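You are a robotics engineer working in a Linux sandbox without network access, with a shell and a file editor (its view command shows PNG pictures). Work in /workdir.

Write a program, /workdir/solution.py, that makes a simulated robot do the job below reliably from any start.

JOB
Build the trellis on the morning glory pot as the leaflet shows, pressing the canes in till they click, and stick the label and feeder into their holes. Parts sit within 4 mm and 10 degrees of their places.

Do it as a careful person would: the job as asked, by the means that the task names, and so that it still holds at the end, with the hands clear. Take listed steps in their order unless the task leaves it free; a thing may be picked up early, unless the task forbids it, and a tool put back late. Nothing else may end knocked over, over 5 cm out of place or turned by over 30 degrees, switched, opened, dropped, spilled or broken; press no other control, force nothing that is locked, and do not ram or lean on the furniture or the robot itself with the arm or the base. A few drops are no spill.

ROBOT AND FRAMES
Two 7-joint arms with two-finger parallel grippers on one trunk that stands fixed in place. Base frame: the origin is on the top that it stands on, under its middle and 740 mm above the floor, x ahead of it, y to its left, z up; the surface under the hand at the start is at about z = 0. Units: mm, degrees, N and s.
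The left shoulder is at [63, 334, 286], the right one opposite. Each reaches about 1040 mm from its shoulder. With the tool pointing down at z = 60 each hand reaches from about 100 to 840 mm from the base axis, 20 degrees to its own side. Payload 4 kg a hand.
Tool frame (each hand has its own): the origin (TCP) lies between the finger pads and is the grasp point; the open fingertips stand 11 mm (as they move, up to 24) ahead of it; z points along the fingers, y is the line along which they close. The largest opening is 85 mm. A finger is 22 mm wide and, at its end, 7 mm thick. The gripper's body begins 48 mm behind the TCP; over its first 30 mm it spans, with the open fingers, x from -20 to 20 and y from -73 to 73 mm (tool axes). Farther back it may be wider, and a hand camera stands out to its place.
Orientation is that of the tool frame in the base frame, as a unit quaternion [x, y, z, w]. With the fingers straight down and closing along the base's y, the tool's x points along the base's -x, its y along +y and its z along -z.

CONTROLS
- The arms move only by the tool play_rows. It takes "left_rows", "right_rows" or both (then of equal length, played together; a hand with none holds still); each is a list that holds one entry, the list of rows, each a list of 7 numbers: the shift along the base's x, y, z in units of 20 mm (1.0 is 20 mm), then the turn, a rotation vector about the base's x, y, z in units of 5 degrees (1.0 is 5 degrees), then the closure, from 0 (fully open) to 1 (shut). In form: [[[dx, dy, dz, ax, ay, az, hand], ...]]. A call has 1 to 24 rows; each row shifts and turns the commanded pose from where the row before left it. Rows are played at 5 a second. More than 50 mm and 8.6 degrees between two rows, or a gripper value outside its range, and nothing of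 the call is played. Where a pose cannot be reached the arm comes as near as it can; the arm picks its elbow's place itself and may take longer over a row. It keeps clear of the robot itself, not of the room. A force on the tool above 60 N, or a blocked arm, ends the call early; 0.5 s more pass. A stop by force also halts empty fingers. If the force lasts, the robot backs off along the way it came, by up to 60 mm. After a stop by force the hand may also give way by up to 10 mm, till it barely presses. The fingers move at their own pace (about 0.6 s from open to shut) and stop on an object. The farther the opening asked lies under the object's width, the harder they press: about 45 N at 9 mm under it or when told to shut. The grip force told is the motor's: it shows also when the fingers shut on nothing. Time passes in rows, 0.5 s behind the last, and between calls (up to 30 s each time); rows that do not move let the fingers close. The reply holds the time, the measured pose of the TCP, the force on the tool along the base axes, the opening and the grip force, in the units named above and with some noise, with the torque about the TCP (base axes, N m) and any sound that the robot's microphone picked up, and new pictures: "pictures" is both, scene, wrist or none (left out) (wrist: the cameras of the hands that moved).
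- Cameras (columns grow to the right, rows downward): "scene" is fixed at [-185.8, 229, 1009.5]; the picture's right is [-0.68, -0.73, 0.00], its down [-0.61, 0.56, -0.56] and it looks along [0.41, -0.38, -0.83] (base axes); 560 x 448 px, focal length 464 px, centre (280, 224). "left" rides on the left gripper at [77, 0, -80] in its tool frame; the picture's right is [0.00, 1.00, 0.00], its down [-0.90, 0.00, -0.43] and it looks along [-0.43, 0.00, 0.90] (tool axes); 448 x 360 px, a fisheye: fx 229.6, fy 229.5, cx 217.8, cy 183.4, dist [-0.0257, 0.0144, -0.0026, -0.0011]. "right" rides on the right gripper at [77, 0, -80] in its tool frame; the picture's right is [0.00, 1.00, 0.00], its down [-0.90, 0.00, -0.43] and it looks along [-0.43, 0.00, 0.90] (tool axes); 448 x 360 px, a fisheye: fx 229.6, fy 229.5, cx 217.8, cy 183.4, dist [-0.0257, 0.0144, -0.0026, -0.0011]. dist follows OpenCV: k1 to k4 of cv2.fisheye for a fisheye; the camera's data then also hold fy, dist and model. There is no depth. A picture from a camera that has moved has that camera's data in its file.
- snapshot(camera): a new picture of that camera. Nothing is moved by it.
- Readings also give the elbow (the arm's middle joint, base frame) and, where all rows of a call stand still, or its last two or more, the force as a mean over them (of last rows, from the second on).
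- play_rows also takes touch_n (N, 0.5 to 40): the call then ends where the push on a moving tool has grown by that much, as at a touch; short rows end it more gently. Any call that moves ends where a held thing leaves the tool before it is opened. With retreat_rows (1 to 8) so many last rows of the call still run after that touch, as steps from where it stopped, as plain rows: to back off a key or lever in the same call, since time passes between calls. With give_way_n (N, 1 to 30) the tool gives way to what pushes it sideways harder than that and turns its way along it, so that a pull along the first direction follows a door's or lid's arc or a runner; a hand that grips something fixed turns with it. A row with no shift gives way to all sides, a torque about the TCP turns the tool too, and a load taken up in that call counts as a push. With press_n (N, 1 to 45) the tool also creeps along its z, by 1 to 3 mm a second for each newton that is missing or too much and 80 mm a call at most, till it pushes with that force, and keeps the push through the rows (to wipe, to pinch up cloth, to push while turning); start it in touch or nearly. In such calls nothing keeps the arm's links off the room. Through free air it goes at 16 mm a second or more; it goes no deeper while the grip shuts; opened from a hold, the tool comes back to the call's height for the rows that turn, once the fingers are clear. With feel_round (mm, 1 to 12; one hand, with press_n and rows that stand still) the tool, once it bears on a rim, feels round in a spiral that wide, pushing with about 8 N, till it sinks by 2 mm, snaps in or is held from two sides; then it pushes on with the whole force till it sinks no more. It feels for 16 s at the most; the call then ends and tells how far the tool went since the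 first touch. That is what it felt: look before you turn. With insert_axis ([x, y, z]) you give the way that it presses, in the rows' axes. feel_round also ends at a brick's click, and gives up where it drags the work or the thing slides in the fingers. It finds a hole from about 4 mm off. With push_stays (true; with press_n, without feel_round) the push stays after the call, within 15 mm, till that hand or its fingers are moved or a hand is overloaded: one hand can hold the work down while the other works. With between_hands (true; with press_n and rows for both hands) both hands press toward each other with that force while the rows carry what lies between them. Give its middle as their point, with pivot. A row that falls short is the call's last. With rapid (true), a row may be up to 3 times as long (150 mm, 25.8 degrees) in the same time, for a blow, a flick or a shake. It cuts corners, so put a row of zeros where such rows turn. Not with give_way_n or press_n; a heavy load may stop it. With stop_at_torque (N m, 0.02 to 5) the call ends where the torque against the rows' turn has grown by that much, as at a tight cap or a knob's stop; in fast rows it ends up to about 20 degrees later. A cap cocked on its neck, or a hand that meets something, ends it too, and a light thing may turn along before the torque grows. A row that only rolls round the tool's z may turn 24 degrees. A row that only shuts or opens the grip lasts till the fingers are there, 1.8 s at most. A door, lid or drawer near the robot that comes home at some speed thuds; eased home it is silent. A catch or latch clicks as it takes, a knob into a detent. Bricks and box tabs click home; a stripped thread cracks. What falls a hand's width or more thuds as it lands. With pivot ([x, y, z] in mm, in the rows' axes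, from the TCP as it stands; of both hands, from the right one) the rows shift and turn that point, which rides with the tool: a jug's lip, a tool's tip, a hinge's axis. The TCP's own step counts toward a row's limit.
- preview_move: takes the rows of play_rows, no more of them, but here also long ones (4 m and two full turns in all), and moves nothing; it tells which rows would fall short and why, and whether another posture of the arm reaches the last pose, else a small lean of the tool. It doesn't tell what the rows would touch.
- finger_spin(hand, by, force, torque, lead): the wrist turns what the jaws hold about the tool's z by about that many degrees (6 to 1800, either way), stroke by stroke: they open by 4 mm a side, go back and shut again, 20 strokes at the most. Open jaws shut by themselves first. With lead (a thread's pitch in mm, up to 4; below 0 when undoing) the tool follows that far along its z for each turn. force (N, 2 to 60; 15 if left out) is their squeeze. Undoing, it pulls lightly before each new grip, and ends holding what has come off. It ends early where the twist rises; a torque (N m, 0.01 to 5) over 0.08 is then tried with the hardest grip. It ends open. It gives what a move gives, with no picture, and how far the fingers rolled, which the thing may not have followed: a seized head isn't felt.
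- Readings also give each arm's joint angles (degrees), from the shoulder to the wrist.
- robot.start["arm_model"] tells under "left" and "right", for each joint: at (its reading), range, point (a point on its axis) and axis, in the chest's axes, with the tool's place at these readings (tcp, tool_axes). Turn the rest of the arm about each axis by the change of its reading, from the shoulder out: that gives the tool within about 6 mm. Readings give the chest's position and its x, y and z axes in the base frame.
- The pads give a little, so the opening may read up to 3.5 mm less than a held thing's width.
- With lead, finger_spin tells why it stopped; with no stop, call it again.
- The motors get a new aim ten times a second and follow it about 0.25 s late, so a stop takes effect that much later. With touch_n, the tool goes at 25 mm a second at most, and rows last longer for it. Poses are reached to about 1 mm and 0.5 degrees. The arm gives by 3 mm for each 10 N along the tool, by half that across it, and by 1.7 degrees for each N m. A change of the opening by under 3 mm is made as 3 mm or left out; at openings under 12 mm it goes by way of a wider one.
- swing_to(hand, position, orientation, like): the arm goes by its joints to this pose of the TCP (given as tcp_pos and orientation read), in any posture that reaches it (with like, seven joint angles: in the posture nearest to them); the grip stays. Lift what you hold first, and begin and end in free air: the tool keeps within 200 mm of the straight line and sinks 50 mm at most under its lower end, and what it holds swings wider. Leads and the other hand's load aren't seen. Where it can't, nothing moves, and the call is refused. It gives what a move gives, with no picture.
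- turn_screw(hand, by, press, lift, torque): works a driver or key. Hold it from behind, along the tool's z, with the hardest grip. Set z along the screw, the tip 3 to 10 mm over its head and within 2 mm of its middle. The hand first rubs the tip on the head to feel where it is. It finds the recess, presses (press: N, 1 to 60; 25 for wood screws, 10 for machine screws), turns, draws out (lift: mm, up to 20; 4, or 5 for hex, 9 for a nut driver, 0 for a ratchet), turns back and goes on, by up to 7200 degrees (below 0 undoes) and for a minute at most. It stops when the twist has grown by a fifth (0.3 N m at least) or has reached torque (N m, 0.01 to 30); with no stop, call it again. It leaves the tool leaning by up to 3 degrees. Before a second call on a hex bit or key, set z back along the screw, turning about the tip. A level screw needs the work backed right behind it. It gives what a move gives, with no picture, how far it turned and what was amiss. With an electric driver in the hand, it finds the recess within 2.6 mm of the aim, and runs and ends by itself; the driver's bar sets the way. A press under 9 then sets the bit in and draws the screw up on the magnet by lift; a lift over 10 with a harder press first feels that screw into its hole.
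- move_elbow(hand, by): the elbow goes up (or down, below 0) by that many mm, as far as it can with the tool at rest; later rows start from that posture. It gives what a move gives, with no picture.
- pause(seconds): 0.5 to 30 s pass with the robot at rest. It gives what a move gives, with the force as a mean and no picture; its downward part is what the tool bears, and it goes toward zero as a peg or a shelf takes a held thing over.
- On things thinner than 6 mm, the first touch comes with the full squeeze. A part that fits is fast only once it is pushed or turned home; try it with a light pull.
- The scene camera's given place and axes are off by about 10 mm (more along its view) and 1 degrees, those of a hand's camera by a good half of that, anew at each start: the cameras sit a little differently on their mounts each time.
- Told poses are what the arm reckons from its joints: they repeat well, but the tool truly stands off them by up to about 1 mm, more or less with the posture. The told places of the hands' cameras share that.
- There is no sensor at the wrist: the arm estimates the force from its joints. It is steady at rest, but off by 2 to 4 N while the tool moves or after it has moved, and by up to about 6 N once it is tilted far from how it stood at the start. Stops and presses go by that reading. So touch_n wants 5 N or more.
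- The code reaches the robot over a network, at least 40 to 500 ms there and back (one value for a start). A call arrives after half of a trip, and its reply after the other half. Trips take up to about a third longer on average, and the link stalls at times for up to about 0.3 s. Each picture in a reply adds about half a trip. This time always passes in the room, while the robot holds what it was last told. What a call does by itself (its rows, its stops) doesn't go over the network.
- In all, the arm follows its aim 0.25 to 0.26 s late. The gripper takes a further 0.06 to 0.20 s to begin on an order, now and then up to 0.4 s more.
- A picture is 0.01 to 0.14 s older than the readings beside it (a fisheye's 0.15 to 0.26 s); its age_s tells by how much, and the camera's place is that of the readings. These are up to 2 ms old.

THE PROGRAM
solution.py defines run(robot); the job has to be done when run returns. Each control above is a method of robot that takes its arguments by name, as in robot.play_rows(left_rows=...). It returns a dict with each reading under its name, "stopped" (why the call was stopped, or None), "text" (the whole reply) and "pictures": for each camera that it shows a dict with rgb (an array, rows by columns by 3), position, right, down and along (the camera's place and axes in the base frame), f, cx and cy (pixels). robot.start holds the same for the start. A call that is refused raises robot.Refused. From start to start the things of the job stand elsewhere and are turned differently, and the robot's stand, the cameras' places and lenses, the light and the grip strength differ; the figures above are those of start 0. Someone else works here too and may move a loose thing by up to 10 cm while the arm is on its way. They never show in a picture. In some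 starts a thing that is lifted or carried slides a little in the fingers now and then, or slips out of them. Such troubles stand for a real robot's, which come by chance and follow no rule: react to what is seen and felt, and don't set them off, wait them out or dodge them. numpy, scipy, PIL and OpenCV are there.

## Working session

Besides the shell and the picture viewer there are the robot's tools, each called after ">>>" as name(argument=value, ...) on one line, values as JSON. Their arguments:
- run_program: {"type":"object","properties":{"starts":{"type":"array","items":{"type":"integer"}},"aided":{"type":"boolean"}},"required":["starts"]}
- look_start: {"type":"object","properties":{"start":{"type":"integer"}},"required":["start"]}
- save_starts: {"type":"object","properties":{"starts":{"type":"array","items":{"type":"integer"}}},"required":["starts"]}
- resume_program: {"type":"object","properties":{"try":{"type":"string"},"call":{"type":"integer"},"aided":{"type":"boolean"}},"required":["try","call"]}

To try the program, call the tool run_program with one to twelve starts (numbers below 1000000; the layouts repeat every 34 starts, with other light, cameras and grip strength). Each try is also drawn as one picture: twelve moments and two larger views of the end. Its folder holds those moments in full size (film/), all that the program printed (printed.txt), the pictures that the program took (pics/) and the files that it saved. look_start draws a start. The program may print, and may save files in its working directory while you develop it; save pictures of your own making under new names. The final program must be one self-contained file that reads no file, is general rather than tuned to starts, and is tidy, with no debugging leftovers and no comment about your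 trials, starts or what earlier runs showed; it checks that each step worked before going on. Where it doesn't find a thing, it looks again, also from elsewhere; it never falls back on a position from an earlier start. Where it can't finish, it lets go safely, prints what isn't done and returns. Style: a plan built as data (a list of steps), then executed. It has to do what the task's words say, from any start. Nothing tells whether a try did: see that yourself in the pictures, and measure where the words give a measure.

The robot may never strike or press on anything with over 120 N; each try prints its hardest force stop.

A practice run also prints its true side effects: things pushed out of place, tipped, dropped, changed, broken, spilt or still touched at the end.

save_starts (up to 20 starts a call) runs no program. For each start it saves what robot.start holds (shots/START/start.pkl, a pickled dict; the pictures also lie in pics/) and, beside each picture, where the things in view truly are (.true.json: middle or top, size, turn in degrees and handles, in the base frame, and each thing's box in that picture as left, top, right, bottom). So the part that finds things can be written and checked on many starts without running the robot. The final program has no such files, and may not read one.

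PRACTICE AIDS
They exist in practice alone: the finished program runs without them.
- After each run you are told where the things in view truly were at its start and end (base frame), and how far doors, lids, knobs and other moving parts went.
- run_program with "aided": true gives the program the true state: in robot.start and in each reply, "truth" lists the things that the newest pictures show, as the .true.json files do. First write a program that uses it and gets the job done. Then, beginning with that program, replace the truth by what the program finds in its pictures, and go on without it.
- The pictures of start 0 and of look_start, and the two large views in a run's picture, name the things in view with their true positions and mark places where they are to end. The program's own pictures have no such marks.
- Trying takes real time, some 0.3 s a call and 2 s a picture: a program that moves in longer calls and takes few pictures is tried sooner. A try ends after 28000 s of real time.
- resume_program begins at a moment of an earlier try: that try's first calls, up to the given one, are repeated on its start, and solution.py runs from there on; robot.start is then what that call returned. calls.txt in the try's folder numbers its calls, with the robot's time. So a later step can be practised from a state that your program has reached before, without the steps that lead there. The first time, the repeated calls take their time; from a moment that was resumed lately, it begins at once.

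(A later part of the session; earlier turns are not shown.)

```bash
cd /workdir; cat src/g_job.py
```

```text
# ---------------------------------------------------------------- how each part is handled

GATE, HOVER, LIFT, NEAR = 50.0, 18.0, 120.0, 50.0   # heights above the mouth (two) and above the grasp (two)
ROOM_TO_PICK, ROOM_TO_RELEASE, PRESS_OPENING, ATTEMPTS = 20.0, 12.0, 40.0, 10
PECKS = [0.85 * np.sqrt(k) * direction(137.5 * k, 0) for k in range(10)]     # where to feel for a hole
PRESS_ROUNDS = ((0, 24), (1.5, 24), (2.5, 32), (3.5, 40))   # circle that eases a stuck hoop, force on each hand


@dataclass(frozen=True)
class Handling:
    span: float         # its width between the fingers
    grasps: list        # (cost, tool pose in the part's frame)
    turns: list         # (cost, angle) by which the fitted part may be turned
    depth: float        # how far it travels from first meeting its place
    push: float = 0.0   # force that takes it home
    clicks: bool = False
    makeshifts: tuple = ()  # (span, tool pose) that pick it up after a fall and leave its head free for the other hand


def pinch(contact, reach, tilt=0.0):
    """The tool pose that grips at contact, reach mm ahead of the TCP, along its z and closing along its y."""
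    return contact @ turn(Y, tilt) @ shift(z=-reach)


def across(span, reach, stances):
    """Grips square to a long part, from its x side; a stance is a height along it and a tilt."""
    return [(span, pinch(shift(z=height) @ turn(Y, -90) @ turn(Z, flip), reach, tilt)) for height, tilt in stances for flip in (0, 180)]


DOWN = turn(Y, 180)
LABEL_FACES = [(0.3 * abs(tilt), pinch(shift(z=LABEL_LENGTH - 17) @ turn(Z, yaw) @ DOWN, 14, tilt))
               for yaw in (90, 270) for tilt in (-45, -30, -24, -15, 0, 15, 24, 30, 45)]
FEEDER_GRASPS = [(0.3 * abs(tilt) + reach - 10, pinch(shift(z=FEEDER_LENGTH - 16) @ turn(Z, yaw) @ DOWN, reach, tilt))
                 for yaw in range(0, 360, 30) for slant, reach in ((0, 10), (25, 10), (50, 10), (60, 20), (75, 18), (90, 16))
                 for tilt in {slant, -slant}]
CANE_GRASPS = [(0.4 * (abs(tilt) + abs(height - 196)) + 0.6 * abs(roll),
                pinch(shift(z=height) @ turn(Z, roll) @ turn(Y, -90) @ turn(Z, flip), 18, tilt))
               for height in (196, 180, 160) for flip in (0, 180) for tilt in (0, 20, -20, 40, -40) for roll in (0, 20, -20)]
HOOP_GRASPS = [(abs(tilt), pinch(frame(corner(a + off, 6)) @ turn(Z, a + off + flip) @ DOWN, 24.5 if tilt else 20, tilt))
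               for a in CORNERS for off in (38, 45, 52) for flip in (90, 270) for tilt in (0, 25, -25)]
QUARTERS, ANY_TURN = [(0, a) for a in range(0, 360, 90)], [(0, a) for a in range(0, 360, 15)]

HANDLING = {
    "label": Handling(3, LABEL_FACES, [(0, 0), (30, 180)], 30, push=12,
                      makeshifts=across(12, 21.5, [(30, 0), (15, 0)])),
    "feeder": Handling(22, FEEDER_GRASPS, ANY_TURN, 30, push=12,
                       makeshifts=across(22, 16, [(55, 0), (55, 25), (55, -25)])),
    "cane": Handling(10, CANE_GRASPS, ANY_TURN, RIM_TOP - SOCKET_FLOOR, push=40, clicks=True),
    "yellow": Handling(6, HOOP_GRASPS, QUARTERS, 17),
    "red": Handling(6, HOOP_GRASPS, QUARTERS, 8),
}
MEETINGS = [shift(x, y, 260) @ turn(Z, yaw) for x in (340, 440) for y in (-100, 0, 100) for yaw in range(0, 360, 15)]

# Ways in which a part may have slid between the pads, in the tool frame; the likeliest first.
SLIDES = [shift(x, 0, 15 + z) @ turn(Y, tilt) @ shift(z=-15)
          for x, z in ((0, 0), (10, 0), (-10, 0), (0, 8)) for tilt in (0, 4, -4, 8, -8, 12, -12, 17, -17, 25, -25)]
SLIDES_ALONG = (0, -4, 4, -8, 8, -12, -16, -20, -24)


def picking(pose, grasp):
    return [raised(pose @ grasp, LIFT), pose @ grasp]


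def fitting(kind, seat, grasp):
    """The tool's poses: over the seat, with the part home, and drawn back."""
    home, depth = seat @ grasp, HANDLING[kind].depth
    return [raised(home, depth + GATE), home, home @ shift(z=-70)]


def fitting_options(kind, seat, grasp):
    return [(cost, fitting(kind, seat @ turn(Z, angle), grasp)) for cost, angle in HANDLING[kind].turns]


def pressing(azimuth, slant, flip):
    """The tool pose, in a hoop's frame, at which the foremost edges of both fingers rest on the hoop."""
    return (turn(Z, azimuth) @ shift(91, 0, HOOP_HEIGHT) @ turn(Y, 180 + slant)
            @ shift(11 * np.sign(slant), 0, -22.5) @ turn(Z, flip))


# ---------------------------------------------------------------- the job

class Builder:
    """Carries out the steps of the plan."""

    def __init__(self, robot):
        self.cell, self.last_seen = Cell(robot), {}

    def survey(self):
        """Finds the tall things, calibrates both cameras, then finds the parts."""
        cell, ahead = self.cell, np.array([400.0, 0, 0])
        views = list(cell.first_views)
        for name in ("pot", "leaflet"):
            if name not in cell.things and not cell.spot(name, views):
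                cell.search(name, ahead)
        cell.floor = ABOVE_SMALL_PARTS
        for hand in reversed(cell.by_distance(cell.things["pot"][:3, 3])):
            if not hand.camera.calibrated:
                views += cell.calibrate(hand)
        cell.measure_table(cell.first_views)
        cell.spot("leaflet", cell.first_views)
        for kind in HANDLING:
            if not cell.spot(kind, cell.first_views) and not cell.spot(kind, views[2:]):
                cell.search(kind, cell.things["pot"][:3, 3])
            self.last_seen[kind] = cell.things[kind]
        del cell.things["cane"]
        cell.set_holder()
        cell.floor = ABOVE_FLAT_PARTS

    def install(self, name, seat):
        """Fetches a part, unless a hand has it, fits it to its seat on the pot and checks the result."""
        cell = self.cell
        hand = next((hand for hand in cell.hands if hand.load == name), None) or self.fetch(name, seat)
        if not self.ways_to_fit(hand, name, seat, hand.grasp):
            hand = self.pass_on(hand, seat)
        seat, clicks = self.present(hand, seat), hand.clicks
        try:
            (self.thread if name in HOOPS else self.press_home)(hand, seat)
        except Trouble:
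            if hand.holds and hand.clicks == clicks:    # otherwise it is fast, or may have dropped into place
                raise
        self.let_go(hand)
        if hand.clicks > clicks:
            cell.set_seat(name, seat)
        elif HANDLING[kind_of(name)].clicks:
            cell.things[name] = cell.things["pot"] @ seat
            raise Trouble(f"the {name} left the fingers before it clicked")
        elif name not in HOOPS:
            self.check_seated(cell.other(hand), name, seat)

    # ------------------------------------------------ fetching

    def sight(self, name):
        """Finds the loose part and returns a close picture of it, taken from its side."""
        cell, kind, views = self.cell, kind_of(name), []
        distances = (200, 250, 320) if kind in STAKES else (270, 320, 380)

        def dislike(way):
            shape = {"label": 80 * abs(way @ pose[:3, 1]) + 50 * way[0], "cane": 30 * abs(way @ pose[:3, 2])}
            return shape.get(kind, 0) + sameness(way, target, views, 50)

        for attempt in range(6):
            pose = cell.things.get(name, self.last_seen[kind])
            target = middle(kind, pose)
            view = cell.look_with_either(target, distances, (55, 45, 68, 80), [target + 10 * Z], dislike, name)
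            views.append(view)
            unmoved = name in cell.things and fit([cell.past_known(view)], [at_rest(kind, pose)])[0]
            if unmoved and is_clear(view, unmoved, 0.75 if attempt == 0 else 0.45):
                cell.things[name] = unmoved.pose
            elif not cell.spot(name, [view], target, fallen=True):
                if attempt % 2:
                    cell.things.pop(name, None)
                    cell.search(name, target, fallen=True)
                    views = []
                continue
            self.last_seen[kind] = cell.things[name]
            if kind == "label" and cell.spot("feeder", [view], target):
                cell.set_holder()
            return view
        raise Trouble(f"the {name} can't be seen from close by")

    def ways_to_fit(self, hand, name, seat, grasp):
        kind = kind_of(name)
        space = self.cell.work_space(hand, HANDLING[kind].span + ROOM_TO_RELEASE, name, watched=True)
        return space.rank(fitting_options(kind, self.cell.things["pot"] @ seat, grasp), hand.joints, 2)

    def best_grasp(self, hand, name, seat):
        """The cost of the grasp that serves this hand best both to pick the part and to fit it, and that grasp."""
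        cell, handling, picks, best = self.cell, HANDLING[kind_of(name)], {}, (np.inf, None)
        options = [(cost, picking(cell.things[name], grasp)) for cost, grasp in handling.grasps]
        for cost, which, _ in cell.work_space(hand, handling.span + ROOM_TO_PICK, name).rank(options, hand.joints):
            picks.setdefault(which, cost)
        for which, cost in list(picks.items())[:24]:
            grasp = handling.grasps[which][1]
            fits = cost < best[0] and self.ways_to_fit(hand, name, seat, grasp)
            if fits and cost + fits[0][0] < best[0]:
                best = cost + fits[0][0], grasp
        return best

    def reach_over(self, name, seat):
        """Brings the better placed free hand near the part; returns it and its grasp."""
        cell, handling = self.cell, HANDLING[kind_of(name)]
        free = [hand for hand in cell.by_distance(cell.things["pot"][:3, 3]) if not hand.load]
        rated = sorted(((hand, *self.best_grasp(hand, name, seat)) for hand in free), key=lambda choice: choice[1])
        choices = [(hand, handling.span, grasp) for hand, _, grasp in rated if grasp is not None]
        if len(free) == 2:
            choices += [(hand, *makeshift) for hand in reversed(free) for makeshift in handling.makeshifts]
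        for hand, span, grasp in choices:
            with suppress(NoWay):
                cell.park(cell.other(hand))
                hand.open_to(span + ROOM_TO_PICK)
                way = [(0, picking(cell.things[name], grasp))]
                cell.travel(hand, cell.work_space(hand, span + ROOM_TO_PICK, name).rank(way, hand.joints))
                if hand.feel_to(raised(cell.things[name] @ grasp, NEAR)) > 3:
                    raise Trouble(f"something is in the way to the {name}")
                hand.span = span
                return hand, grasp
        raise Trouble(f"no hand can both pick and fit the {name}")

    def grip(self, hand, name, grasp):
        pose = self.cell.things[name]
        for room in (ROOM_TO_PICK, ROOM_TO_PICK / 2):
            hand.line(raised(pose @ grasp, NEAR - 15), 10)
            hand.open_to(hand.span + room)
            if hand.feel_to(pose @ grasp) < 4:
                break
        else:
            raise Trouble(f"the fingers don't get round the {name}")
        hand.open_to(0)
        hand.load, hand.grasp, hand.source = name, inverse(pose) @ hand.pose, pose
        hand.check_grip()

    def fetch(self, name, seat):
        """Finds the part, looks again from just above it, and lifts it; returns the hand that has it."""
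        cell, kind = self.cell, kind_of(name)
        side_view, pose = self.sight(name), cell.things[name]
        hand, grasp = self.reach_over(name, seat)
        views = [side_view, cell.look(hand)]
        part = max((refine(views, kind, pose, search, 3, 3) for search in (4, 14)), key=lambda guess: guess.votes)
        if part.support < 0.4:
            del cell.things[name]
            raise Trouble(f"the {name} is not where it was seen")
        cell.things[name] = self.last_seen[kind] = part.pose
        if (apart(part.pose @ grasp, pose @ grasp) > (15, 8)).any():
            raise Trouble(f"the {name} lies otherwise than it seemed")
        self.grip(hand, name, grasp)
        hand.line(raised(hand.aim, 40), 8)
        hand.line(raised(hand.aim, LIFT - 40))
        hand.check_grip()
        return hand

    def pass_on(self, giver, seat):
        """Holds the part upright for the other hand to take; returns that hand."""
        cell, name, taker = self.cell, giver.load, self.cell.other(giver)
        cell.park(taker)
        options = [(RANDOM.uniform(0, 20), [place @ giver.grasp]) for place in MEETINGS]
        cell.travel(giver, cell.space(giver).rank(options, giver.joints, 15))
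        giver.check_grip()
        target = middle(kind_of(name), giver.pose @ inverse(giver.grasp)) + 20 * Z
        self.measure(giver, cell.look_round(taker, target, 2, 65, (170, 210, 260, 320), (35, 25, 50), [target + 20 * Z]))
        cell.things[name] = giver.pose @ inverse(giver.grasp)
        _, grasp = self.reach_over(name, seat)
        self.grip(taker, name, grasp)
        self.let_go(giver)
        return taker

    # ------------------------------------------------ fitting

    def home(self, hand, seat, height=0.0):
        """The tool's pose with its part that high above the seat."""
        return raised(self.cell.things["pot"] @ seat @ hand.grasp, height)

    def present(self, hand, seat):
        """Holds the part over its seat and measures both with the other hand; returns the seat, turned to suit."""
        cell, kind = self.cell, kind_of(hand.load)
        handling, watcher = HANDLING[kind], cell.other(hand)
        cell.park(watcher)
        which = cell.travel(hand, self.ways_to_fit(hand, hand.load, seat, hand.grasp))
        hand.check_grip()
        seat = seat @ turn(Z, handling.turns[which][1])
        hand.planned = fitting(kind, cell.things["pot"] @ seat, hand.grasp)[1:]
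        if kind not in HOOPS and hand.feel_to(self.home(hand, seat, handling.depth + HOVER)) > 3:
            hand.line(raised(hand.aim, HOVER))
        mouth = carry(cell.things["pot"] @ seat, handling.depth * Z)
        watcher.open_to(FULL_OPENING)
        if kind in HOOPS:
            views = cell.look_round(watcher, mouth + 10 * Z, 2, 55, (230, 270, 320, 380), (35, 25, 50, 20))
        else:
            views = cell.look_round(watcher, mouth + 28 * Z, 2, 65, (170, 210, 260, 320), (35, 25, 50), [mouth + 21 * Z, mouth + 58 * Z])
        hand.check_grip()
        if hand.pose[2, 2] < -0.7:
            views.append(cell.look(hand))
        pot, = fit(views, [Guess("pot", cell.things["pot"], (15, 15, 1, 0, 0, 8))], stray=1.5)
        if pot.support > 0.5:
            cell.set_pot(pot.pose)
        if self.measure(hand, views).support < 0.4:
            cell.pot_astray = not cell.spot("pot", views)
            raise Trouble("the pot has moved")
        self.check_course(hand, seat)
        return seat

    def measure(self, hand, views):
        """Finds how the part really sits in the hand, as against the pot. Returns the fit of the pot."""
        pot, kind, fits = self.cell.things["pot"], kind_of(hand.load), []
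        for slide in SLIDES:
            base = Guess("tips", pot, (4, 4, 0, 0, 0, 2)) if kind in HOOPS else Guess("pot", pot, (4, 4, 1, 0, 0, 2))
            part = Guess(kind, hand.pose @ slide @ inverse(hand.grasp), (8, 8, 8, 5, 5, 0 if kind in RODS else 4))
            fits.append(fit(views, [base, part], 6, stray=1.0))
            if part.support > 0.75 or (kind in HOOPS and part.shares[0] > 0.85):
                break
        base, part = max(fits, key=lambda pair: pair[1].votes)
        if kind in LENGTH:      # its long sides don't tell how far it has slid along them
            fits = [fit(views, [replace(base), replace(part, pose=part.pose @ shift(z=by))], 0, stray=1.0) for by in SLIDES_ALONG]
            base, part = max(fits, key=lambda pair: pair[1].votes)
        note("measure", (base, part))
        if (part.shares[0] if kind in HOOPS else part.support) < 0.5:
            raise Trouble(f"the {hand.load} can't be made out in the hand")
        hand.grasp = inverse((pot @ inverse(base.pose) if base.shares[0] > 0.4 else np.eye(4)) @ part.pose) @ hand.pose
        return base

    def check_course(self, hand, seat):
        if (apart(self.home(hand, seat), hand.planned[0]) > (20, 6)).any():
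            raise Trouble(f"the {hand.load} has slid in the fingers, or the pot has shifted")

    def press_home(self, hand, seat):
        """Lowers a stake or cane into its hole, feeling for it if need be, and presses it home."""
        handling, clicks = HANDLING[kind_of(hand.load)], hand.clicks
        for aside in PECKS:
            mouth = frame(aside) @ self.home(hand, seat, handling.depth)
            hand.line(raised(mouth, HOVER - 6), 6)
            hand.steer(raised(mouth, 4), 3)
            hand.rest()
            unloaded, bottom = hand.force[2], raised(hand.aim, -handling.depth - 7)
            if hand.feel_to(raised(hand.aim, -14), 1.5) < 3 and (hand.feel_to(bottom) < 9 or hand.clicks > clicks):
                break
            hand.line(raised(hand.aim, mouth[2, 3] + 6 - hand.aim[2, 3]), 6)
        else:
            raise Trouble(f"the {hand.load} doesn't go in")
        for _ in range(16):
            if hand.force[2] - unloaded > handling.push or hand.clicks > clicks:
                break
            hand.line(raised(hand.aim, -2), 1)
        if handling.clicks and hand.clicks == clicks:
            raise Trouble(f"the {hand.load} doesn't click")
        hand.line(raised(hand.aim, hand.pose[2, 3] - hand.aim[2, 3]))

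    def thread(self, hand, seat):
        """Lowers a hoop's eyes over the tips of the canes, looking again after each stage."""
        cell, depth = self.cell, HANDLING[hand.load].depth
        hand.line(self.home(hand, seat, depth + GATE - 8), 6)
        for height in (HOVER, 6):
            hand.steer(self.home(hand, seat, depth + height), 3)
            self.measure(hand, list(map(cell.look, cell.hands)))
            self.check_course(hand, seat)
        hand.steer(self.home(hand, seat, depth + 3), 3)
        hand.feel_to(raised(hand.aim, -depth - 3), 2)
        self.measure(hand, list(map(cell.look, cell.hands)))
        eyes = carry(inverse(cell.things["pot"]) @ hand.pose @ inverse(hand.grasp), [corner(a, 0) for a in CORNERS])
        aside, above = np.linalg.norm(np.abs(eyes[:, :2]) - corner(45, 0)[:2], axis=1), eyes[:, 2] - CANE_TOP
        note("eyes", (aside, above))
        if (aside + 1.5 * (above > 0)).max() > 4.5 or above.min() > 0 or above.max() > 12:
            raise Trouble(f"the {hand.load} hoop's eyes are not over the tips")

    def push_down(self, name, height):
        """Pushes a threaded hoop down to that height with both hands, for it jams when it tilts."""
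        cell, hoop = self.cell, self.cell.things[name]
        place = shift(*cell.things["pot"][:2, 3], height) @ turn(Z, heading(hoop[:2, 0]))
        rise = max(carry(hoop, corner(a, 0))[2] for a in CORNERS) - height
        homes = self.flank(name, place, CANE_TOP + 15 - height)
        for hand, home in homes.items():
            hand.feel_to(raised(home, rise + 6))
        cell.hands[0].rest()
        unloaded = np.array([hand.force[2] for hand in homes])
        for radius, limit in PRESS_ROUNDS:
            if radius:
                self.ease(homes, place, radius)
            reached = self.bear_down(homes, unloaded, limit)
            if reached < 3:
                break
        play_together({hand: [np.eye(6)[2] * 10] * 4 for hand in homes}, touch_n=30)
        cell.things[name] = raised(place, max(reached, 0))
        if reached > 3:
            raise Trouble(f"the {name} hoop jams")
        self.check_seated(cell.hands[1], name, inverse(cell.things["pot"]) @ place)

    def flank(self, name, place, height):
        """Brings the hands over opposite sides of a hoop; returns their poses with the hoop at its place."""
        cell, pairs = self.cell, []
        spaces = {hand: cell.work_space(hand, PRESS_OPENING, name) for hand in cell.hands}
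        for side, off in itertools.product(range(0, 360, 90), (0, 15, -15)):
            ways = []
            for (hand, space), azimuth in zip(spaces.items(), (side + off, side + off + 180)):
                stances = [(0.15 * slant, place @ pressing(azimuth, slant, flip)) for slant in range(0, 76, 15) for flip in (0, 180)]
                ranked = space.rank([(cost, [raised(home, height), home]) for cost, home in stances], hand.joints, 2)
                ways.append([(cost, stances[which][1], q, hand.arm.balls(q[None], space.hand_balls)) for cost, which, q in ranked[:20]])
            gaps = [(ball_gap(*left[3], *right[3])[0], left, right) for left, right in itertools.product(*ways)]
            rated = [(abs(off) + left[0] + right[0] + max(50 - gap, 0), left, right) for gap, left, right in gaps if gap > 20]
            pairs += sorted(rated, key=lambda pair: pair[0])[:1]
        note("pairs", [(round(p[0]), [round(angle_between(w[1][:3, 2], -Z)) for w in p[1:]]) for p in sorted(pairs, key=lambda pair: pair[0])])
        for _, *ways in sorted(pairs, key=lambda pair: pair[0]):
            with suppress(NoWay):
                cell.park(cell.hands[1])
                for hand, (cost, _, q, _) in zip(cell.hands, ways):
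                    hand.open_to(PRESS_OPENING)
                    cell.travel(hand, [(cost, 0, q)])
                return {hand: way[1] for hand, way in zip(cell.hands, ways)}
        raise Trouble(f"the hands can't get at both sides of the {name} hoop")

    @staticmethod
    def bear_down(homes, unloaded, limit):
        """Sinks both hands at one level until they bear firmly at their homes or are stuck; returns how high they are."""
        level = np.inf
        for _ in range(90):
            before, level = level, np.mean([hand.pose[2, 3] - home[2, 3] for hand, home in homes.items()])
            pushes = [hand.force[2] for hand in homes] - unloaded
            note("bear", ([hand.pose[2, 3] - home[2, 3] for hand, home in homes.items()], pushes))
            if pushes.max() > limit or (level < 1 and before - level < 0.7 and pushes.min() > 10) or level < -6:
                break
            drop = 8 if level > 10 and before - level > 1.5 else 3
            play_together({hand: [STEER_GAIN * step_between(hand.pose, raised(home, level - drop)) / 2] * 2
                           for hand, home in homes.items()})
        return level

    @staticmethod
    def ease(hands, place, radius):
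        """Takes nearly all load off a hoop and moves it round in circles, with a little twist."""
        play_together({hand: [step_between(hand.aim, raised(hand.pose, -2.5))] for hand in hands})
        phases = np.linspace(0, 720, 24)
        sizes = radius * np.minimum(np.minimum(phases, phases[::-1]) / 90, 1)
        moves = [place @ frame(size * direction(phase, 0)) @ turn(Z, 0.3 * size * np.sin(np.radians(1.5 * phase))) @ inverse(place)
                 for phase, size in zip(phases, sizes)]
        play_together({hand: [step_between(a @ hand.aim, b @ hand.aim) for a, b in zip(moves, moves[1:])] for hand in hands})

    def let_go(self, hand):
        self.cell.things[hand.load] = hand.pose @ inverse(hand.grasp)
        hand.open_to(hand.span + ROOM_TO_RELEASE)
        hand.load, hand.planned, hand.free_height = None, [], 0.0
        hand.line(hand.aim @ shift(z=-70), 15)

    def check_seated(self, watcher, name, seat):
        """Looks, if need be from several sides, whether the part stands in its seat."""
        cell, kind = self.cell, kind_of(name)
        views = [cell.look(watcher)]
        while True:
            place = cell.things["pot"] @ seat
            part, = fit(views[-1:], [Guess(kind, place, (1, 1, 8, 3, 3, 2), 0 if kind in HOOPS else RIM_TOP + 2)], 4)
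            note("seated", [part])
            if part.support > 0.5 and (apart(part.pose, place) < (4, 8)).all():
                return cell.set_seat(name, seat)
            if len(views) == 4:
                raise Trouble(f"the {name} doesn't sit in its place")
            cell.park(cell.other(watcher))
            views += cell.look_round(watcher, middle(kind, place), 1, 50, (260, 320, 380), (35, 50, 25), earlier=views)
            cell.spot("pot", views[-1:])

    # ------------------------------------------------ ending

    def recover(self):
        """Backs out of whatever went wrong; a hand that has lost its part opens."""
        cell = self.cell
        for hand in cell.hands:
            hand.planned = []
            hand.rest()
            if hand.load and not hand.holds:
                cell.things.pop(hand.load, None)
                kind, pose = kind_of(hand.load), hand.pose @ inverse(hand.grasp)
                self.last_seen[kind] = raised(pose, 25 - middle(kind, pose)[2])
                hand.load = None
                hand.open_to(hand.span + ROOM_TO_PICK)
            if hand.free_height > hand.pose[2, 3] + 3:
                hand.line(raised(hand.aim, 4))
                hand.feel_to(raised(hand.aim, hand.free_height - hand.aim[2, 3]))
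        if cell.pot_astray:
            cell.search("pot", cell.things["pot"][:3, 3])

    def put_back(self, hand):
        """Sets the held part down where it came from, or else on whatever lies below."""
        cell = self.cell
        with suppress(NoWay):
            cell.park(cell.other(hand))
            space = cell.work_space(hand, hand.span + ROOM_TO_RELEASE, hand.load)
            cell.travel(hand, space.rank([(0, [raised(hand.source @ hand.grasp, height) for height in (LIFT, NEAR)])], hand.joints))
        hand.feel_to(raised(hand.aim, -hand.aim[2, 3]))
        self.let_go(hand)

    def withdraw(self):
        for hand in self.cell.hands:
            if hand.load:
                self.put_back(hand)
        for hand in self.cell.hands:
            self.cell.park(hand)


@dataclass(frozen=True)
class Step:
    title: str
    action: object
    arguments: tuple = ()


PLAN = [
    Step("find the pot and the parts", Builder.survey),
    Step("stick the label into its slot", Builder.install, ("label", frame(LABEL_HOLE) @ shift(z=-HANDLING["label"].depth))),
    Step("stick the feeder into its hole", Builder.install, ("feeder", frame(FEEDER_HOLE) @ shift(z=-HANDLING["feeder"].depth))),
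    *(Step(f"press cane {number} into its socket", Builder.install, (f"cane {number}", frame(corner(angle, SOCKET_FLOOR))))
      for number, angle in enumerate((315, 45, 225, 135), 1)),
    Step("thread the yellow hoop on the canes", Builder.install, ("yellow", shift(z=CANE_TOP - HANDLING["yellow"].depth))),
    Step("push the yellow hoop down to the collars", Builder.push_down, ("yellow", SOCKET_FLOOR + CANE_COLLAR)),
    Step("thread the red hoop on the tips", Builder.install, ("red", shift(z=CANE_TOP - HANDLING["red"].depth))),
    Step("push the red hoop down to the shoulders", Builder.push_down, ("red", SOCKET_FLOOR + CANE_SHOULDER)),
    Step("take the hands clear", Builder.withdraw),
]


def carry_out(builder, step):
    """Tries a step until it has worked; tells whether it has."""
    for _ in range(ATTEMPTS):
        try:
            step.action(builder, *step.arguments)
            return True
        except Trouble as trouble:
            print(f"{step.title}: {trouble}")
            with suppress(Trouble):
                builder.recover()
    return False


def run(robot):
    builder = Builder(robot)
    for number, step in enumerate(PLAN):
        if not carry_out(builder, step):
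            carry_out(builder, PLAN[-1])
            print("Not done: " + "; ".join(left.title for left in PLAN[number:-1] or [step]) + ".")
            return
    print("The trellis is built.")
```

```bash
cd /workdir; cat src/a_head.py src/b_arm.py src/e_hand.py
```

```text
"""Builds the morning glory trellis: label, feeder, four canes, yellow hoop, red hoop.

Poses are 4 x 4 matrices in the base frame; lengths are in mm, angles in degrees.
"""
import copy
import itertools
from contextlib import suppress
from dataclasses import dataclass, replace
from functools import reduce

import cv2
import numpy as np
from scipy.sparse import csr_matrix
from scipy.sparse.csgraph import dijkstra
from scipy.spatial.transform import Rotation

X, Y, Z = np.eye(3)


class Trouble(Exception):
    """Something did not go as meant; the step may be tried again."""


class NoWay(Trouble):
    """A move was refused or found no free path; nothing has moved."""


# ---------------------------------------------------------------- geometry

def unit(v):
    return v / (np.linalg.norm(v, axis=-1, keepdims=True) + 1e-12)


def frame(place=(0, 0, 0), axes=np.eye(3)):
    pose = np.eye(4)
    pose[:3, :3], pose[:3, 3] = axes, place
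    return pose


def shift(x=0.0, y=0.0, z=0.0):
    return frame((x, y, z))


def turn(axis, angle):
    return frame(axes=Rotation.from_rotvec(axis * angle, degrees=True).as_matrix())


def nudge(six):
    """The pose given by a shift and a rotation vector."""
    return frame(six[:3], cv2.Rodrigues(np.radians(six[3:6]))[0])


def inverse(pose):
    return frame(-pose[:3, 3] @ pose[:3, :3], pose[:3, :3].T)


def carry(pose, points):
    return np.asarray(points, float) @ pose[:3, :3].T + pose[:3, 3]


def raised(pose, by):
    return shift(z=by) @ pose


def heading(v):
    return np.degrees(np.arctan2(v[1], v[0]))


def angle_between(a, b):
    return np.degrees(np.arccos(np.clip(unit(a) @ unit(b), -1, 1)))


def step_between(a, b):
    """Shift and rotation vector, in base axes, that lead from pose a to pose b."""
    spin = Rotation.from_matrix(b[:3, :3] @ a[:3, :3].T).as_rotvec(degrees=True)
    return np.r_[b[:3, 3] - a[:3, 3], spin]


def stepped(pose, step):
    return frame(pose[:3, 3] + step[:3], nudge(step)[:3, :3] @ pose[:3, :3])


def apart(a, b):
    """Distance and angle between two poses."""
    return np.linalg.norm(step_between(a, b).reshape(2, 3), axis=1)


def direction(azimuth, elevation):
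    a, e = np.radians([azimuth, elevation])
    return np.array([np.cos(a) * np.cos(e), np.sin(a) * np.cos(e), np.sin(e)])


# ---------------------------------------------------------------- arm model and path planning

JOINT_LIMIT = np.array([160, 115, 160, 138, 160, 110, 152.0])
LEAST_ELBOW_BEND = 14
JOINT_WEIGHT = np.array([1, 1, 0.7, 0.8, 0.4, 0.5, 0.25])
SWING_MARGINS = (25, 25, 18, 12, 12)    # room left round a swing; less if no way is found
RANDOM = np.random.default_rng(0)


def spin_about(axis, angles):
    """Rotation matrices about one axis, for an array of angles in radians."""
    k = np.cross(np.eye(3), axis)
    return (np.eye(3) + np.sin(angles)[:, None, None] * k
            + (1 - np.cos(angles))[:, None, None] * (k @ k))


def zyz(matrices):
    """Both sets of z-y-z Euler angles of each rotation matrix."""
    m = matrices
    first = np.stack([np.arctan2(m[:, 1, 2], m[:, 0, 2]), np.arccos(np.clip(m[:, 2, 2], -1, 1)),
                      np.arctan2(m[:, 2, 1], -m[:, 2, 0])], 1)
    return first, first * [1, -1, 1] + [np.pi, 0, np.pi]


def gripper_balls(opening):
    """Balls (x, y, z, radius) that cover the hand, in the tool frame."""
    wide, ahead = opening / 85, 13 * np.sqrt(max(0, 1 - (opening / 85) ** 2))
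    pad = opening / 2 + 4
    balls = [(0, 0, z, 45) for z in (-145, -185, -225, -265)]
    balls += [(0, 0, -110, 41), (0, 0, -75, 27), (85, 0, -98, 26), (55, 0, -115, 20)]
    for side in (1, -1):
        balls += [(side * 5.5, s * pad, ahead + z, 6) for s in (1, -1) for z in (5, -6, -17)]
        balls += [(0, side * (pad + 9), ahead - 38, 17),
                  (0, side * (38 + 20 * wide), -47 - 17 * wide, 16),
                  (0, side * (50 + 8 * wide), -66 - 20 * wide, 16)]
    return np.array(balls, float)


class Arm:
    """Kinematics of one arm, worked out for many postures at once."""

    def __init__(self, model, chest):
        self.points, self.axes = carry(chest, model["point"]), unit(np.array(model["axis"]) @ chest[:3, :3].T)
        tool = Rotation.from_matrix(np.array(model["tool_axes"]).T).as_matrix()
        self.tool = chest @ frame(model["tcp"], tool)
        tools, points, axes = self.chain(-np.array([model["at"]]))
        self.tool, self.points, self.axes = tools[0], points[0], axes[0]
        up, across = self.axes[0] * np.sign(self.axes[0, 2]), self.axes[1]
        self.upright = np.column_stack([np.cross(across, up), across, up])
        self.signs = np.sign((self.axes * np.array([up, across] * 3 + [up])).sum(1))
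        self.shoulder = self.points[0] + up * ((self.points[1] - self.points[0]) @ up)
        self.lengths = np.diff(np.vstack([self.points[[1, 3, 5]], self.tool[:3, 3]]) @ up)

    def chain(self, q):
        """Tool poses, joint points and joint axes."""
        axes, origin = np.tile(np.eye(3), (len(q), 1, 1)), np.zeros((len(q), 3))
        points, joint_axes = [], []
        for point, axis, angles in zip(self.points, self.axes, np.radians(q).T):
            points.append(axes @ point + origin)
            joint_axes.append(axes @ axis)
            axes = axes @ spin_about(axis, angles)
            origin = points[-1] - axes @ point
        tools = np.tile(np.eye(4), (len(q), 1, 1))
        tools[:, :3, :3], tools[:, :3, 3] = axes, origin
        return tools @ self.tool, np.stack(points, 1), np.stack(joint_axes, 1)

    def follow(self, q, goals, rounds=2):
        """Least joint motion toward the goal poses, as the robot makes it; also what is left."""
        for _ in range(rounds + 1):
            tools, points, axes = self.chain(q)
            spin = 0.5 * np.cross(tools[:, :3, :3], goals[:, :3, :3], axis=1).sum(2)
            error = np.hstack([(goals[:, :3, 3] - tools[:, :3, 3]) / 1000, spin])
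            jac = np.concatenate([np.cross(axes, tools[:, None, :3, 3] - points) / 1000, axes], 2)
            normal = jac.transpose(0, 2, 1) @ jac + 1e-5 * np.eye(6)
            q = q + np.degrees(jac @ np.linalg.solve(normal, error[..., None]))[..., 0]
        return q, np.linalg.norm(error, axis=1) * 1000

    def postures(self, goals, swivels):
        """Postures that reach the goals: goal number, elbow swivel and joint angles of each."""
        which = np.repeat(np.arange(len(goals)), len(swivels))
        swivel = np.tile(swivels, len(goals))
        upper, fore, hand = self.lengths
        reach = goals[which, :3, 3] - hand * goals[which, :3, 2] - self.shoulder
        far, ahead = np.linalg.norm(reach, axis=1), unit(reach)
        along = np.clip((far ** 2 + upper ** 2 - fore ** 2) / (2 * far * upper), -1, 0.999)
        side = unit(np.cross(Z, ahead))
        s = np.radians(swivel)[:, None]
        out = np.cos(s) * np.cross(ahead, side) + np.sin(s) * side
        arm_z = along[:, None] * ahead + np.sqrt(1 - along ** 2)[:, None] * out
        arm_y = self.signs[3] * np.cross(out, ahead)
        arm = np.stack([np.cross(arm_y, arm_z), arm_y, arm_z], 2)
        bend = self.signs[3] * np.arccos(np.clip((far ** 2 - upper ** 2 - fore ** 2) / (2 * upper * fore), -1, 1))
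        wrist = ((arm @ spin_about(Y, bend)).transpose(0, 2, 1) @ goals[which, :3, :3]
                 @ self.tool[:3, :3].T @ self.upright)
        q = np.vstack([np.column_stack([a, bend, b]) for a in zyz(self.upright.T @ arm) for b in zyz(wrist)])
        q = (np.degrees(q) * self.signs + 180) % 360 - 180
        which, swivel = np.tile(which, 4), np.tile(swivel, 4)
        keep = self.slack(q) > -8
        q, left = self.follow(q[keep], goals[which[keep]], 4)
        good = (left < 0.5) & (self.slack(q) > 0)
        return which[keep][good], swivel[keep][good], q[good]

    @staticmethod
    def slack(q):
        """How many degrees the postures stay off the joint limits."""
        return np.minimum((JOINT_LIMIT - np.abs(q)).min(1), q[:, 3] - LEAST_ELBOW_BEND)

    def balls(self, q, hand_balls):
        """Centres and radii of balls that cover upper arm (5), elbow and forearm (9) and hand."""
        tools, points, axes = self.chain(q)
        shoulder, elbow, wrist = points[:, 1], points[:, 3], points[:, 5]
        links = ([shoulder + f * (elbow - shoulder) for f in (0.25, 0.4, 0.55, 0.7, 0.85)]
                 + [elbow + s * axes[:, 3] for s in (28, -28)]
                 + [elbow + f * (wrist - elbow) for f in (0.17, 0.33, 0.5, 0.67, 0.83)]
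                 + [wrist + s * axes[:, 5] for s in (24, -24)])
        hand = hand_balls[:, :3] @ tools[:, :3, :3].transpose(0, 2, 1) + tools[:, None, :3, 3]
        radii = np.r_[[54] * 5, [50] * 2, [48] * 5, [44] * 2, hand_balls[:, 3]]
        return np.concatenate([np.stack(links, 1), hand], 1), radii


def block(pose, top, half=(0, 0), radius=0):
    """An obstacle that stands on the table: an upright box with rounded corners."""
    return (pose[0, 3], pose[1, 3], np.radians(heading(pose[:2, 0])), *half, radius, top)


def ball_gap(a, a_radii, b, b_radii):
    squares = (a ** 2).sum(-1)[..., None] + (b ** 2).sum(-1)[..., None, :] - 2 * a @ np.swapaxes(b, -1, -2)
    return (np.sqrt(np.maximum(squares, 0)) - a_radii[:, None] - b_radii).min((-1, -2))


@dataclass
class Space:
    """What one arm has to keep clear of."""
    arm: Arm
    hand_balls: np.ndarray
    blocks: list
    walls: tuple
    floor: float
    other_arm: tuple = None
    room: np.ndarray = None     # points that are better left free

    def gaps(self, centres):
        """Distance of points from the blocks, the walls and the floor."""
        x, y, z = np.moveaxis(centres, -1, 0)
        gap = np.minimum(np.minimum(self.walls[0] - x, y - self.walls[1]), z - self.floor)
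        for bx, by, yaw, half_x, half_y, radius, top in self.blocks:
            c, s = np.cos(yaw), np.sin(yaw)
            u = np.maximum(np.abs(c * (x - bx) + s * (y - by)) - half_x, 0)
            v = np.maximum(np.abs(c * (y - by) - s * (x - bx)) - half_y, 0)
            beside, above = np.hypot(u, v) - radius, z - top
            outside = np.hypot(np.maximum(beside, 0), np.maximum(above, 0))
            gap = np.minimum(gap, outside + np.minimum(np.maximum(beside, above), 0))
        return gap

    def clearance(self, q):
        """Least distance of each posture from anything: (arm links, hand)."""
        centres, radii = self.arm.balls(q, self.hand_balls)
        gaps = self.gaps(centres) - radii
        column = self.arm.shoulder - np.outer([0, 70, 140, 210], Z)
        links = np.minimum(gaps[:, :14].min(1), ball_gap(centres[:, 9:], radii[9:], column, np.full(4, 60)))
        links = np.minimum(links, ball_gap(centres[:, 14:], radii[14:], centres[:, :9], radii[:9]) + 15)
        if self.other_arm is not None:
            links = np.minimum(links, ball_gap(centres, radii, *self.other_arm))
        return links, gaps[:, 14:].min(1)

    def rank(self, options, now, least=0.0):
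        """Rates ways of making straight moves through poses. Options are (cost, poses).

        Returns (cost, option number, first posture) of all that work, the best first.
        """
        paths = np.array([poses for _, poses in options])
        swivels = np.arange(-75, 76, 15.0)
        which, swivel, first = self.arm.postures(paths[:, 0], swivels)
        if len(paths) == 1 and np.abs(step_between(self.arm.chain(now[None])[0][0], paths[0, 0])).max() < 3:
            which, swivel, first = np.r_[which, 0], np.r_[swivel, 0], np.vstack([first, now])
        cost = (np.array([c for c, _ in options])[which] + 0.004 * swivel ** 2
                + 0.08 * np.linalg.norm((first - now) * JOINT_WEIGHT, axis=1))
        stages = [paths[:, 0]]
        for a, b in zip(paths.transpose(1, 0, 2, 3), paths.transpose(1, 0, 2, 3)[1:]):
            count = int(np.linalg.norm(b[:, :3, 3] - a[:, :3, 3], axis=1).max() // 25) + 1
            stages += [a + (b - a) * k / count for k in range(1, count + 1)]
        q, worst = first, np.zeros(len(first))
        for goals in stages:
            if not len(q):
                return []
            moved, left = self.arm.follow(q, goals[which])
            (links, hand), slack = self.clearance(moved), self.arm.slack(moved)
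            worst = np.maximum(worst, 0.6 * np.maximum(60 - links, 0) + 1.5 * np.maximum(12 - hand, 0)
                               + 0.8 * np.maximum(18 - slack, 0) + np.maximum(20 - np.abs(moved[:, 5]), 0))
            keep = ((left < 1) & (links > least + 12) & (hand > least) & (slack > 0)
                    & (np.abs(moved - q).max(1) < 15))
            which, cost, worst, first, q = which[keep], cost[keep], worst[keep], first[keep], moved[keep]
        cost = cost + worst
        if self.room is not None and len(q):
            centres, radii = self.arm.balls(q, self.hand_balls)
            cost += 0.4 * np.maximum(200 - ball_gap(centres, radii, self.room, np.zeros(len(self.room))), 0)
        return [(cost[i], which[i], first[i]) for i in np.argsort(cost)]

    def route(self, start, goals, costs, margin):
        """The best of the goal postures that can be reached, and the postures on the way; or None.

        Between these the joints can turn evenly without anything being touched.
        """
        def gap(q):
            return np.minimum(*self.clearance(q))

        ends = np.vstack([start, goals])
        end_gaps = np.minimum(gap(ends) - 2, margin)

        def free(q):
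            off = np.abs((q[:, None] - ends) * JOINT_WEIGHT).sum(2)
            return gap(q) >= np.minimum((end_gaps + 0.5 * off).min(1), margin)

        def free_between(a, b):
            q = np.linspace(a, b, int(np.abs((b - a) * JOINT_WEIGHT).sum() / 1.5) + 2)
            return free(q[::8]).all() and free(q).all()

        if free_between(start, goals[0]):
            return 0, [goals[0]]
        nodes, q = [ends], ends
        for level in range(1, 9):
            tools = self.arm.chain(q)[0]
            tools[:, :3, 3] += 25 * Z - 15 * tools[:, :3, 2]
            q = self.arm.follow(q, tools)[0]
            nodes += [q] if level in (2, 5, 8) else [q[:1]]
        nodes = np.vstack(nodes)
        share = RANDOM.uniform(size=(900, 1))
        nodes = np.vstack([nodes, start + RANDOM.normal(size=(60, 7)) * 6 / JOINT_WEIGHT,
                           share * q[0] + (1 - share) * nodes[RANDOM.integers(len(nodes), size=900)]
                           + RANDOM.normal(size=(900, 7)) * RANDOM.uniform(3, 35, (900, 1))])
        keep = (self.arm.slack(nodes) > 0) & free(nodes)
        keep[:len(ends)] = True
        nodes = nodes[keep][:360]
        far = np.linalg.norm((nodes[:, None] - nodes) * JOINT_WEIGHT, axis=2)
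        linked = far <= np.sort(far, 1)[:, [min(14, len(far) - 1)]]
        linked[0, :len(ends)] = True
        length = csr_matrix((linked | linked.T) * (0.06 * far + 1))
        checked = set()
        for _ in range(500):
            total, before = dijkstra(length, indices=0, return_predecessors=True)
            path = [1 + np.argmin(total[1:len(ends)] + costs)]
            if not np.isfinite(total[path[0]]):
                break
            while path[-1] != 0:
                path.append(before[path[-1]])
            for a, b in zip(path, path[1:]):
                if (a, b) not in checked and not free_between(nodes[a], nodes[b]):
                    length[a, b] = length[b, a] = np.inf
                    break
                checked.add((a, b))
            else:
                way = [0]
                while way[-1] != path[0]:
                    ahead = path[:path.index(way[-1])]
                    way.append(next(n for n in ahead if n == ahead[-1] or free_between(nodes[way[-1]], nodes[n])))
                return path[0] - 1, list(nodes[way[1:]])
        return None


# ---------------------------------------------------------------- driving one hand

FULL_OPENING, TOUCH, STEER_GAIN = 85.0, 8.0, 0.7
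WORKING_ROOM = 55.0     # kept free round a working hand's TCP, as the robot holds its hands apart


def play_together(steps_of, **feel):
    """Plays steps (mm and degrees) for each hand. Only calls that feel their way may be stopped."""
    rows = {hand.name + "_rows": [[[*map(float, step / [20, 20, 20, 5, 5, 5]), hand.closure] for step in steps]]
            for hand, steps in steps_of.items()}
    reply = next(iter(steps_of)).call("play_rows", **rows, **feel)
    for hand, steps in steps_of.items():
        hand.aim = hand.pose if reply["stopped"] else reduce(stepped, steps, hand.aim)
    if reply["stopped"] and (not feel or "left the tool" in reply["stopped"]):
        raise Trouble(reply["stopped"])
    return reply


class Hand:
    """One arm with its gripper and camera."""

    def __init__(self, robot, name, readings):
        self.robot, self.name, self.readings, self.camera = robot, name, readings, Camera()
        chest = frame(readings["chest position"], np.array(readings["chest axes"]).T)
        self.arm = Arm(readings["arm_model"][name], chest)
        self.aim, self.closure = self.pose, float(np.clip(1 - self.width / FULL_OPENING, 0, 1))
        self.load, self.grasp = None, None      # name of the held part; tool pose in its frame
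        self.span, self.source = 0.0, None      # the part's width between the fingers; where it was taken from
        self.planned, self.parked = [], False   # poses it is about to pass; whether it is out of the way
        self.free_height, self.clicks = 0.0, 0  # where it came down from; clicks heard so far

    @property
    def pose(self):
        axes = Rotation.from_quat(self.readings[self.name + "_orientation"]).as_matrix()
        return frame(self.readings[self.name + "_tcp_pos"], axes)

    @property
    def joints(self):
        return np.array(self.readings[self.name + "_joint angles"], float)

    @property
    def width(self):
        return self.readings[self.name + "_grip_width"]

    @property
    def force(self):
        return np.array(self.readings[self.name + "_contact_force"], float)

    @property
    def holds(self):
        return max(self.span - 3.5, 1.2) < self.width < self.span + 4

    def call(self, control, **arguments):
        try:
            reply = getattr(self.robot, control)(**arguments)
        except self.robot.Refused as refusal:
            raise NoWay(f"{control} was refused: {refusal}") from refusal
        self.readings.update({key: value for key, value in reply.items() if key != "pictures"})
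        self.clicks += "snap" in reply["text"].partition("heard:")[2]
        return reply

    def play(self, steps, **feel):
        return play_together({self: steps}, **feel)

    def line(self, goal, pace=25.0, **feel):
        """Moves straight to a pose, by about pace mm a row."""
        way = step_between(self.aim, goal)
        count = int(max(np.linalg.norm(way[:3]) / pace, np.linalg.norm(way[3:]) / 5)) + 1
        for done in range(0, count, 24):
            reply = self.play([way / count] * min(24, count - done), **feel)
            if reply["stopped"]:
                break
        return reply

    def feel_to(self, goal, pace=5.0):
        """Moves straight until a light touch is felt twice at one place. Returns how far the goal still is."""
        left = np.inf
        for _ in range(5):
            stopped = self.line(goal, pace, touch_n=TOUCH)["stopped"]
            before, left = left, apart(self.pose, goal)[0]
            if not stopped or before - left < 1.5:
                break
        return left

    def steer(self, goal, count):
        """Sinks to a pose in short steps, each of which makes up for how far the last one strayed."""
        rise = max(self.pose[2, 3] - goal[2, 3], 0)
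        for height, drop in zip(np.linspace(rise, 0, count + 1), np.full(count, rise / count)):
            stray = step_between(self.pose, raised(goal, height))
            self.play([STEER_GAIN * stray - drop * np.eye(6)[2]])

    def swing(self, postures):
        """Turns the joints through the postures, in stages short enough to stay on that path."""
        for start, goal in zip([self.joints] + postures, postures):
            count = int((np.abs(goal - start) * JOINT_WEIGHT).max() // 30) + 1
            for q in np.linspace(start, goal, count + 1)[1:]:
                self.swing_stage(q)

    def swing_stage(self, q, halvings=2):
        pose = self.arm.chain(q[None])[0][0]
        try:
            reply = self.call("swing_to", hand=self.name, position=pose[:3, 3].tolist(), like=q.tolist(),
                              orientation=Rotation.from_matrix(pose[:3, :3]).as_quat().tolist())
        except NoWay:
            if halvings:
                for part in ((self.joints + q) / 2, q):
                    self.swing_stage(part, halvings - 1)
            else:
                self.line(pose)
            return
        self.aim = self.pose if reply["stopped"] else pose
        if reply["stopped"]:
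            raise Trouble(f"the {self.name} arm was stopped: {reply['stopped']}")

    def open_to(self, width):
        self.closure = float(np.clip(1 - width / FULL_OPENING, 0, 1))
        try:
            self.play([np.zeros(6)])
        except Trouble:     # the first call ends early if the robot feels a part leave the fingers
            self.play([np.zeros(6)])

    def check_grip(self):
        if not self.holds:
            raise Trouble(f"the {self.load} is not between the fingers")

    def rest(self, seconds=0.5):
        return self.call("pause", seconds=seconds)

    def balls(self, hand_balls):
        """Balls that cover the arm as it stands and wherever it is about to go."""
        postures = [self.joints[None]]
        for pose in self.planned:
            postures.append(self.arm.follow(postures[-1], pose[None], 4)[0])
        centres, radii = self.arm.balls(np.vstack(postures), hand_balls)
        return (np.vstack([*centres, self.arm.shoulder, *(pose[:3, 3] for pose in self.planned)]),
                np.r_[np.tile(radii, len(postures)), 72, [WORKING_ROOM] * len(self.planned)])

    def silhouette(self):
        centres, radii = self.arm.balls(self.joints[None], gripper_balls(self.width))
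        return centres[0], radii
```

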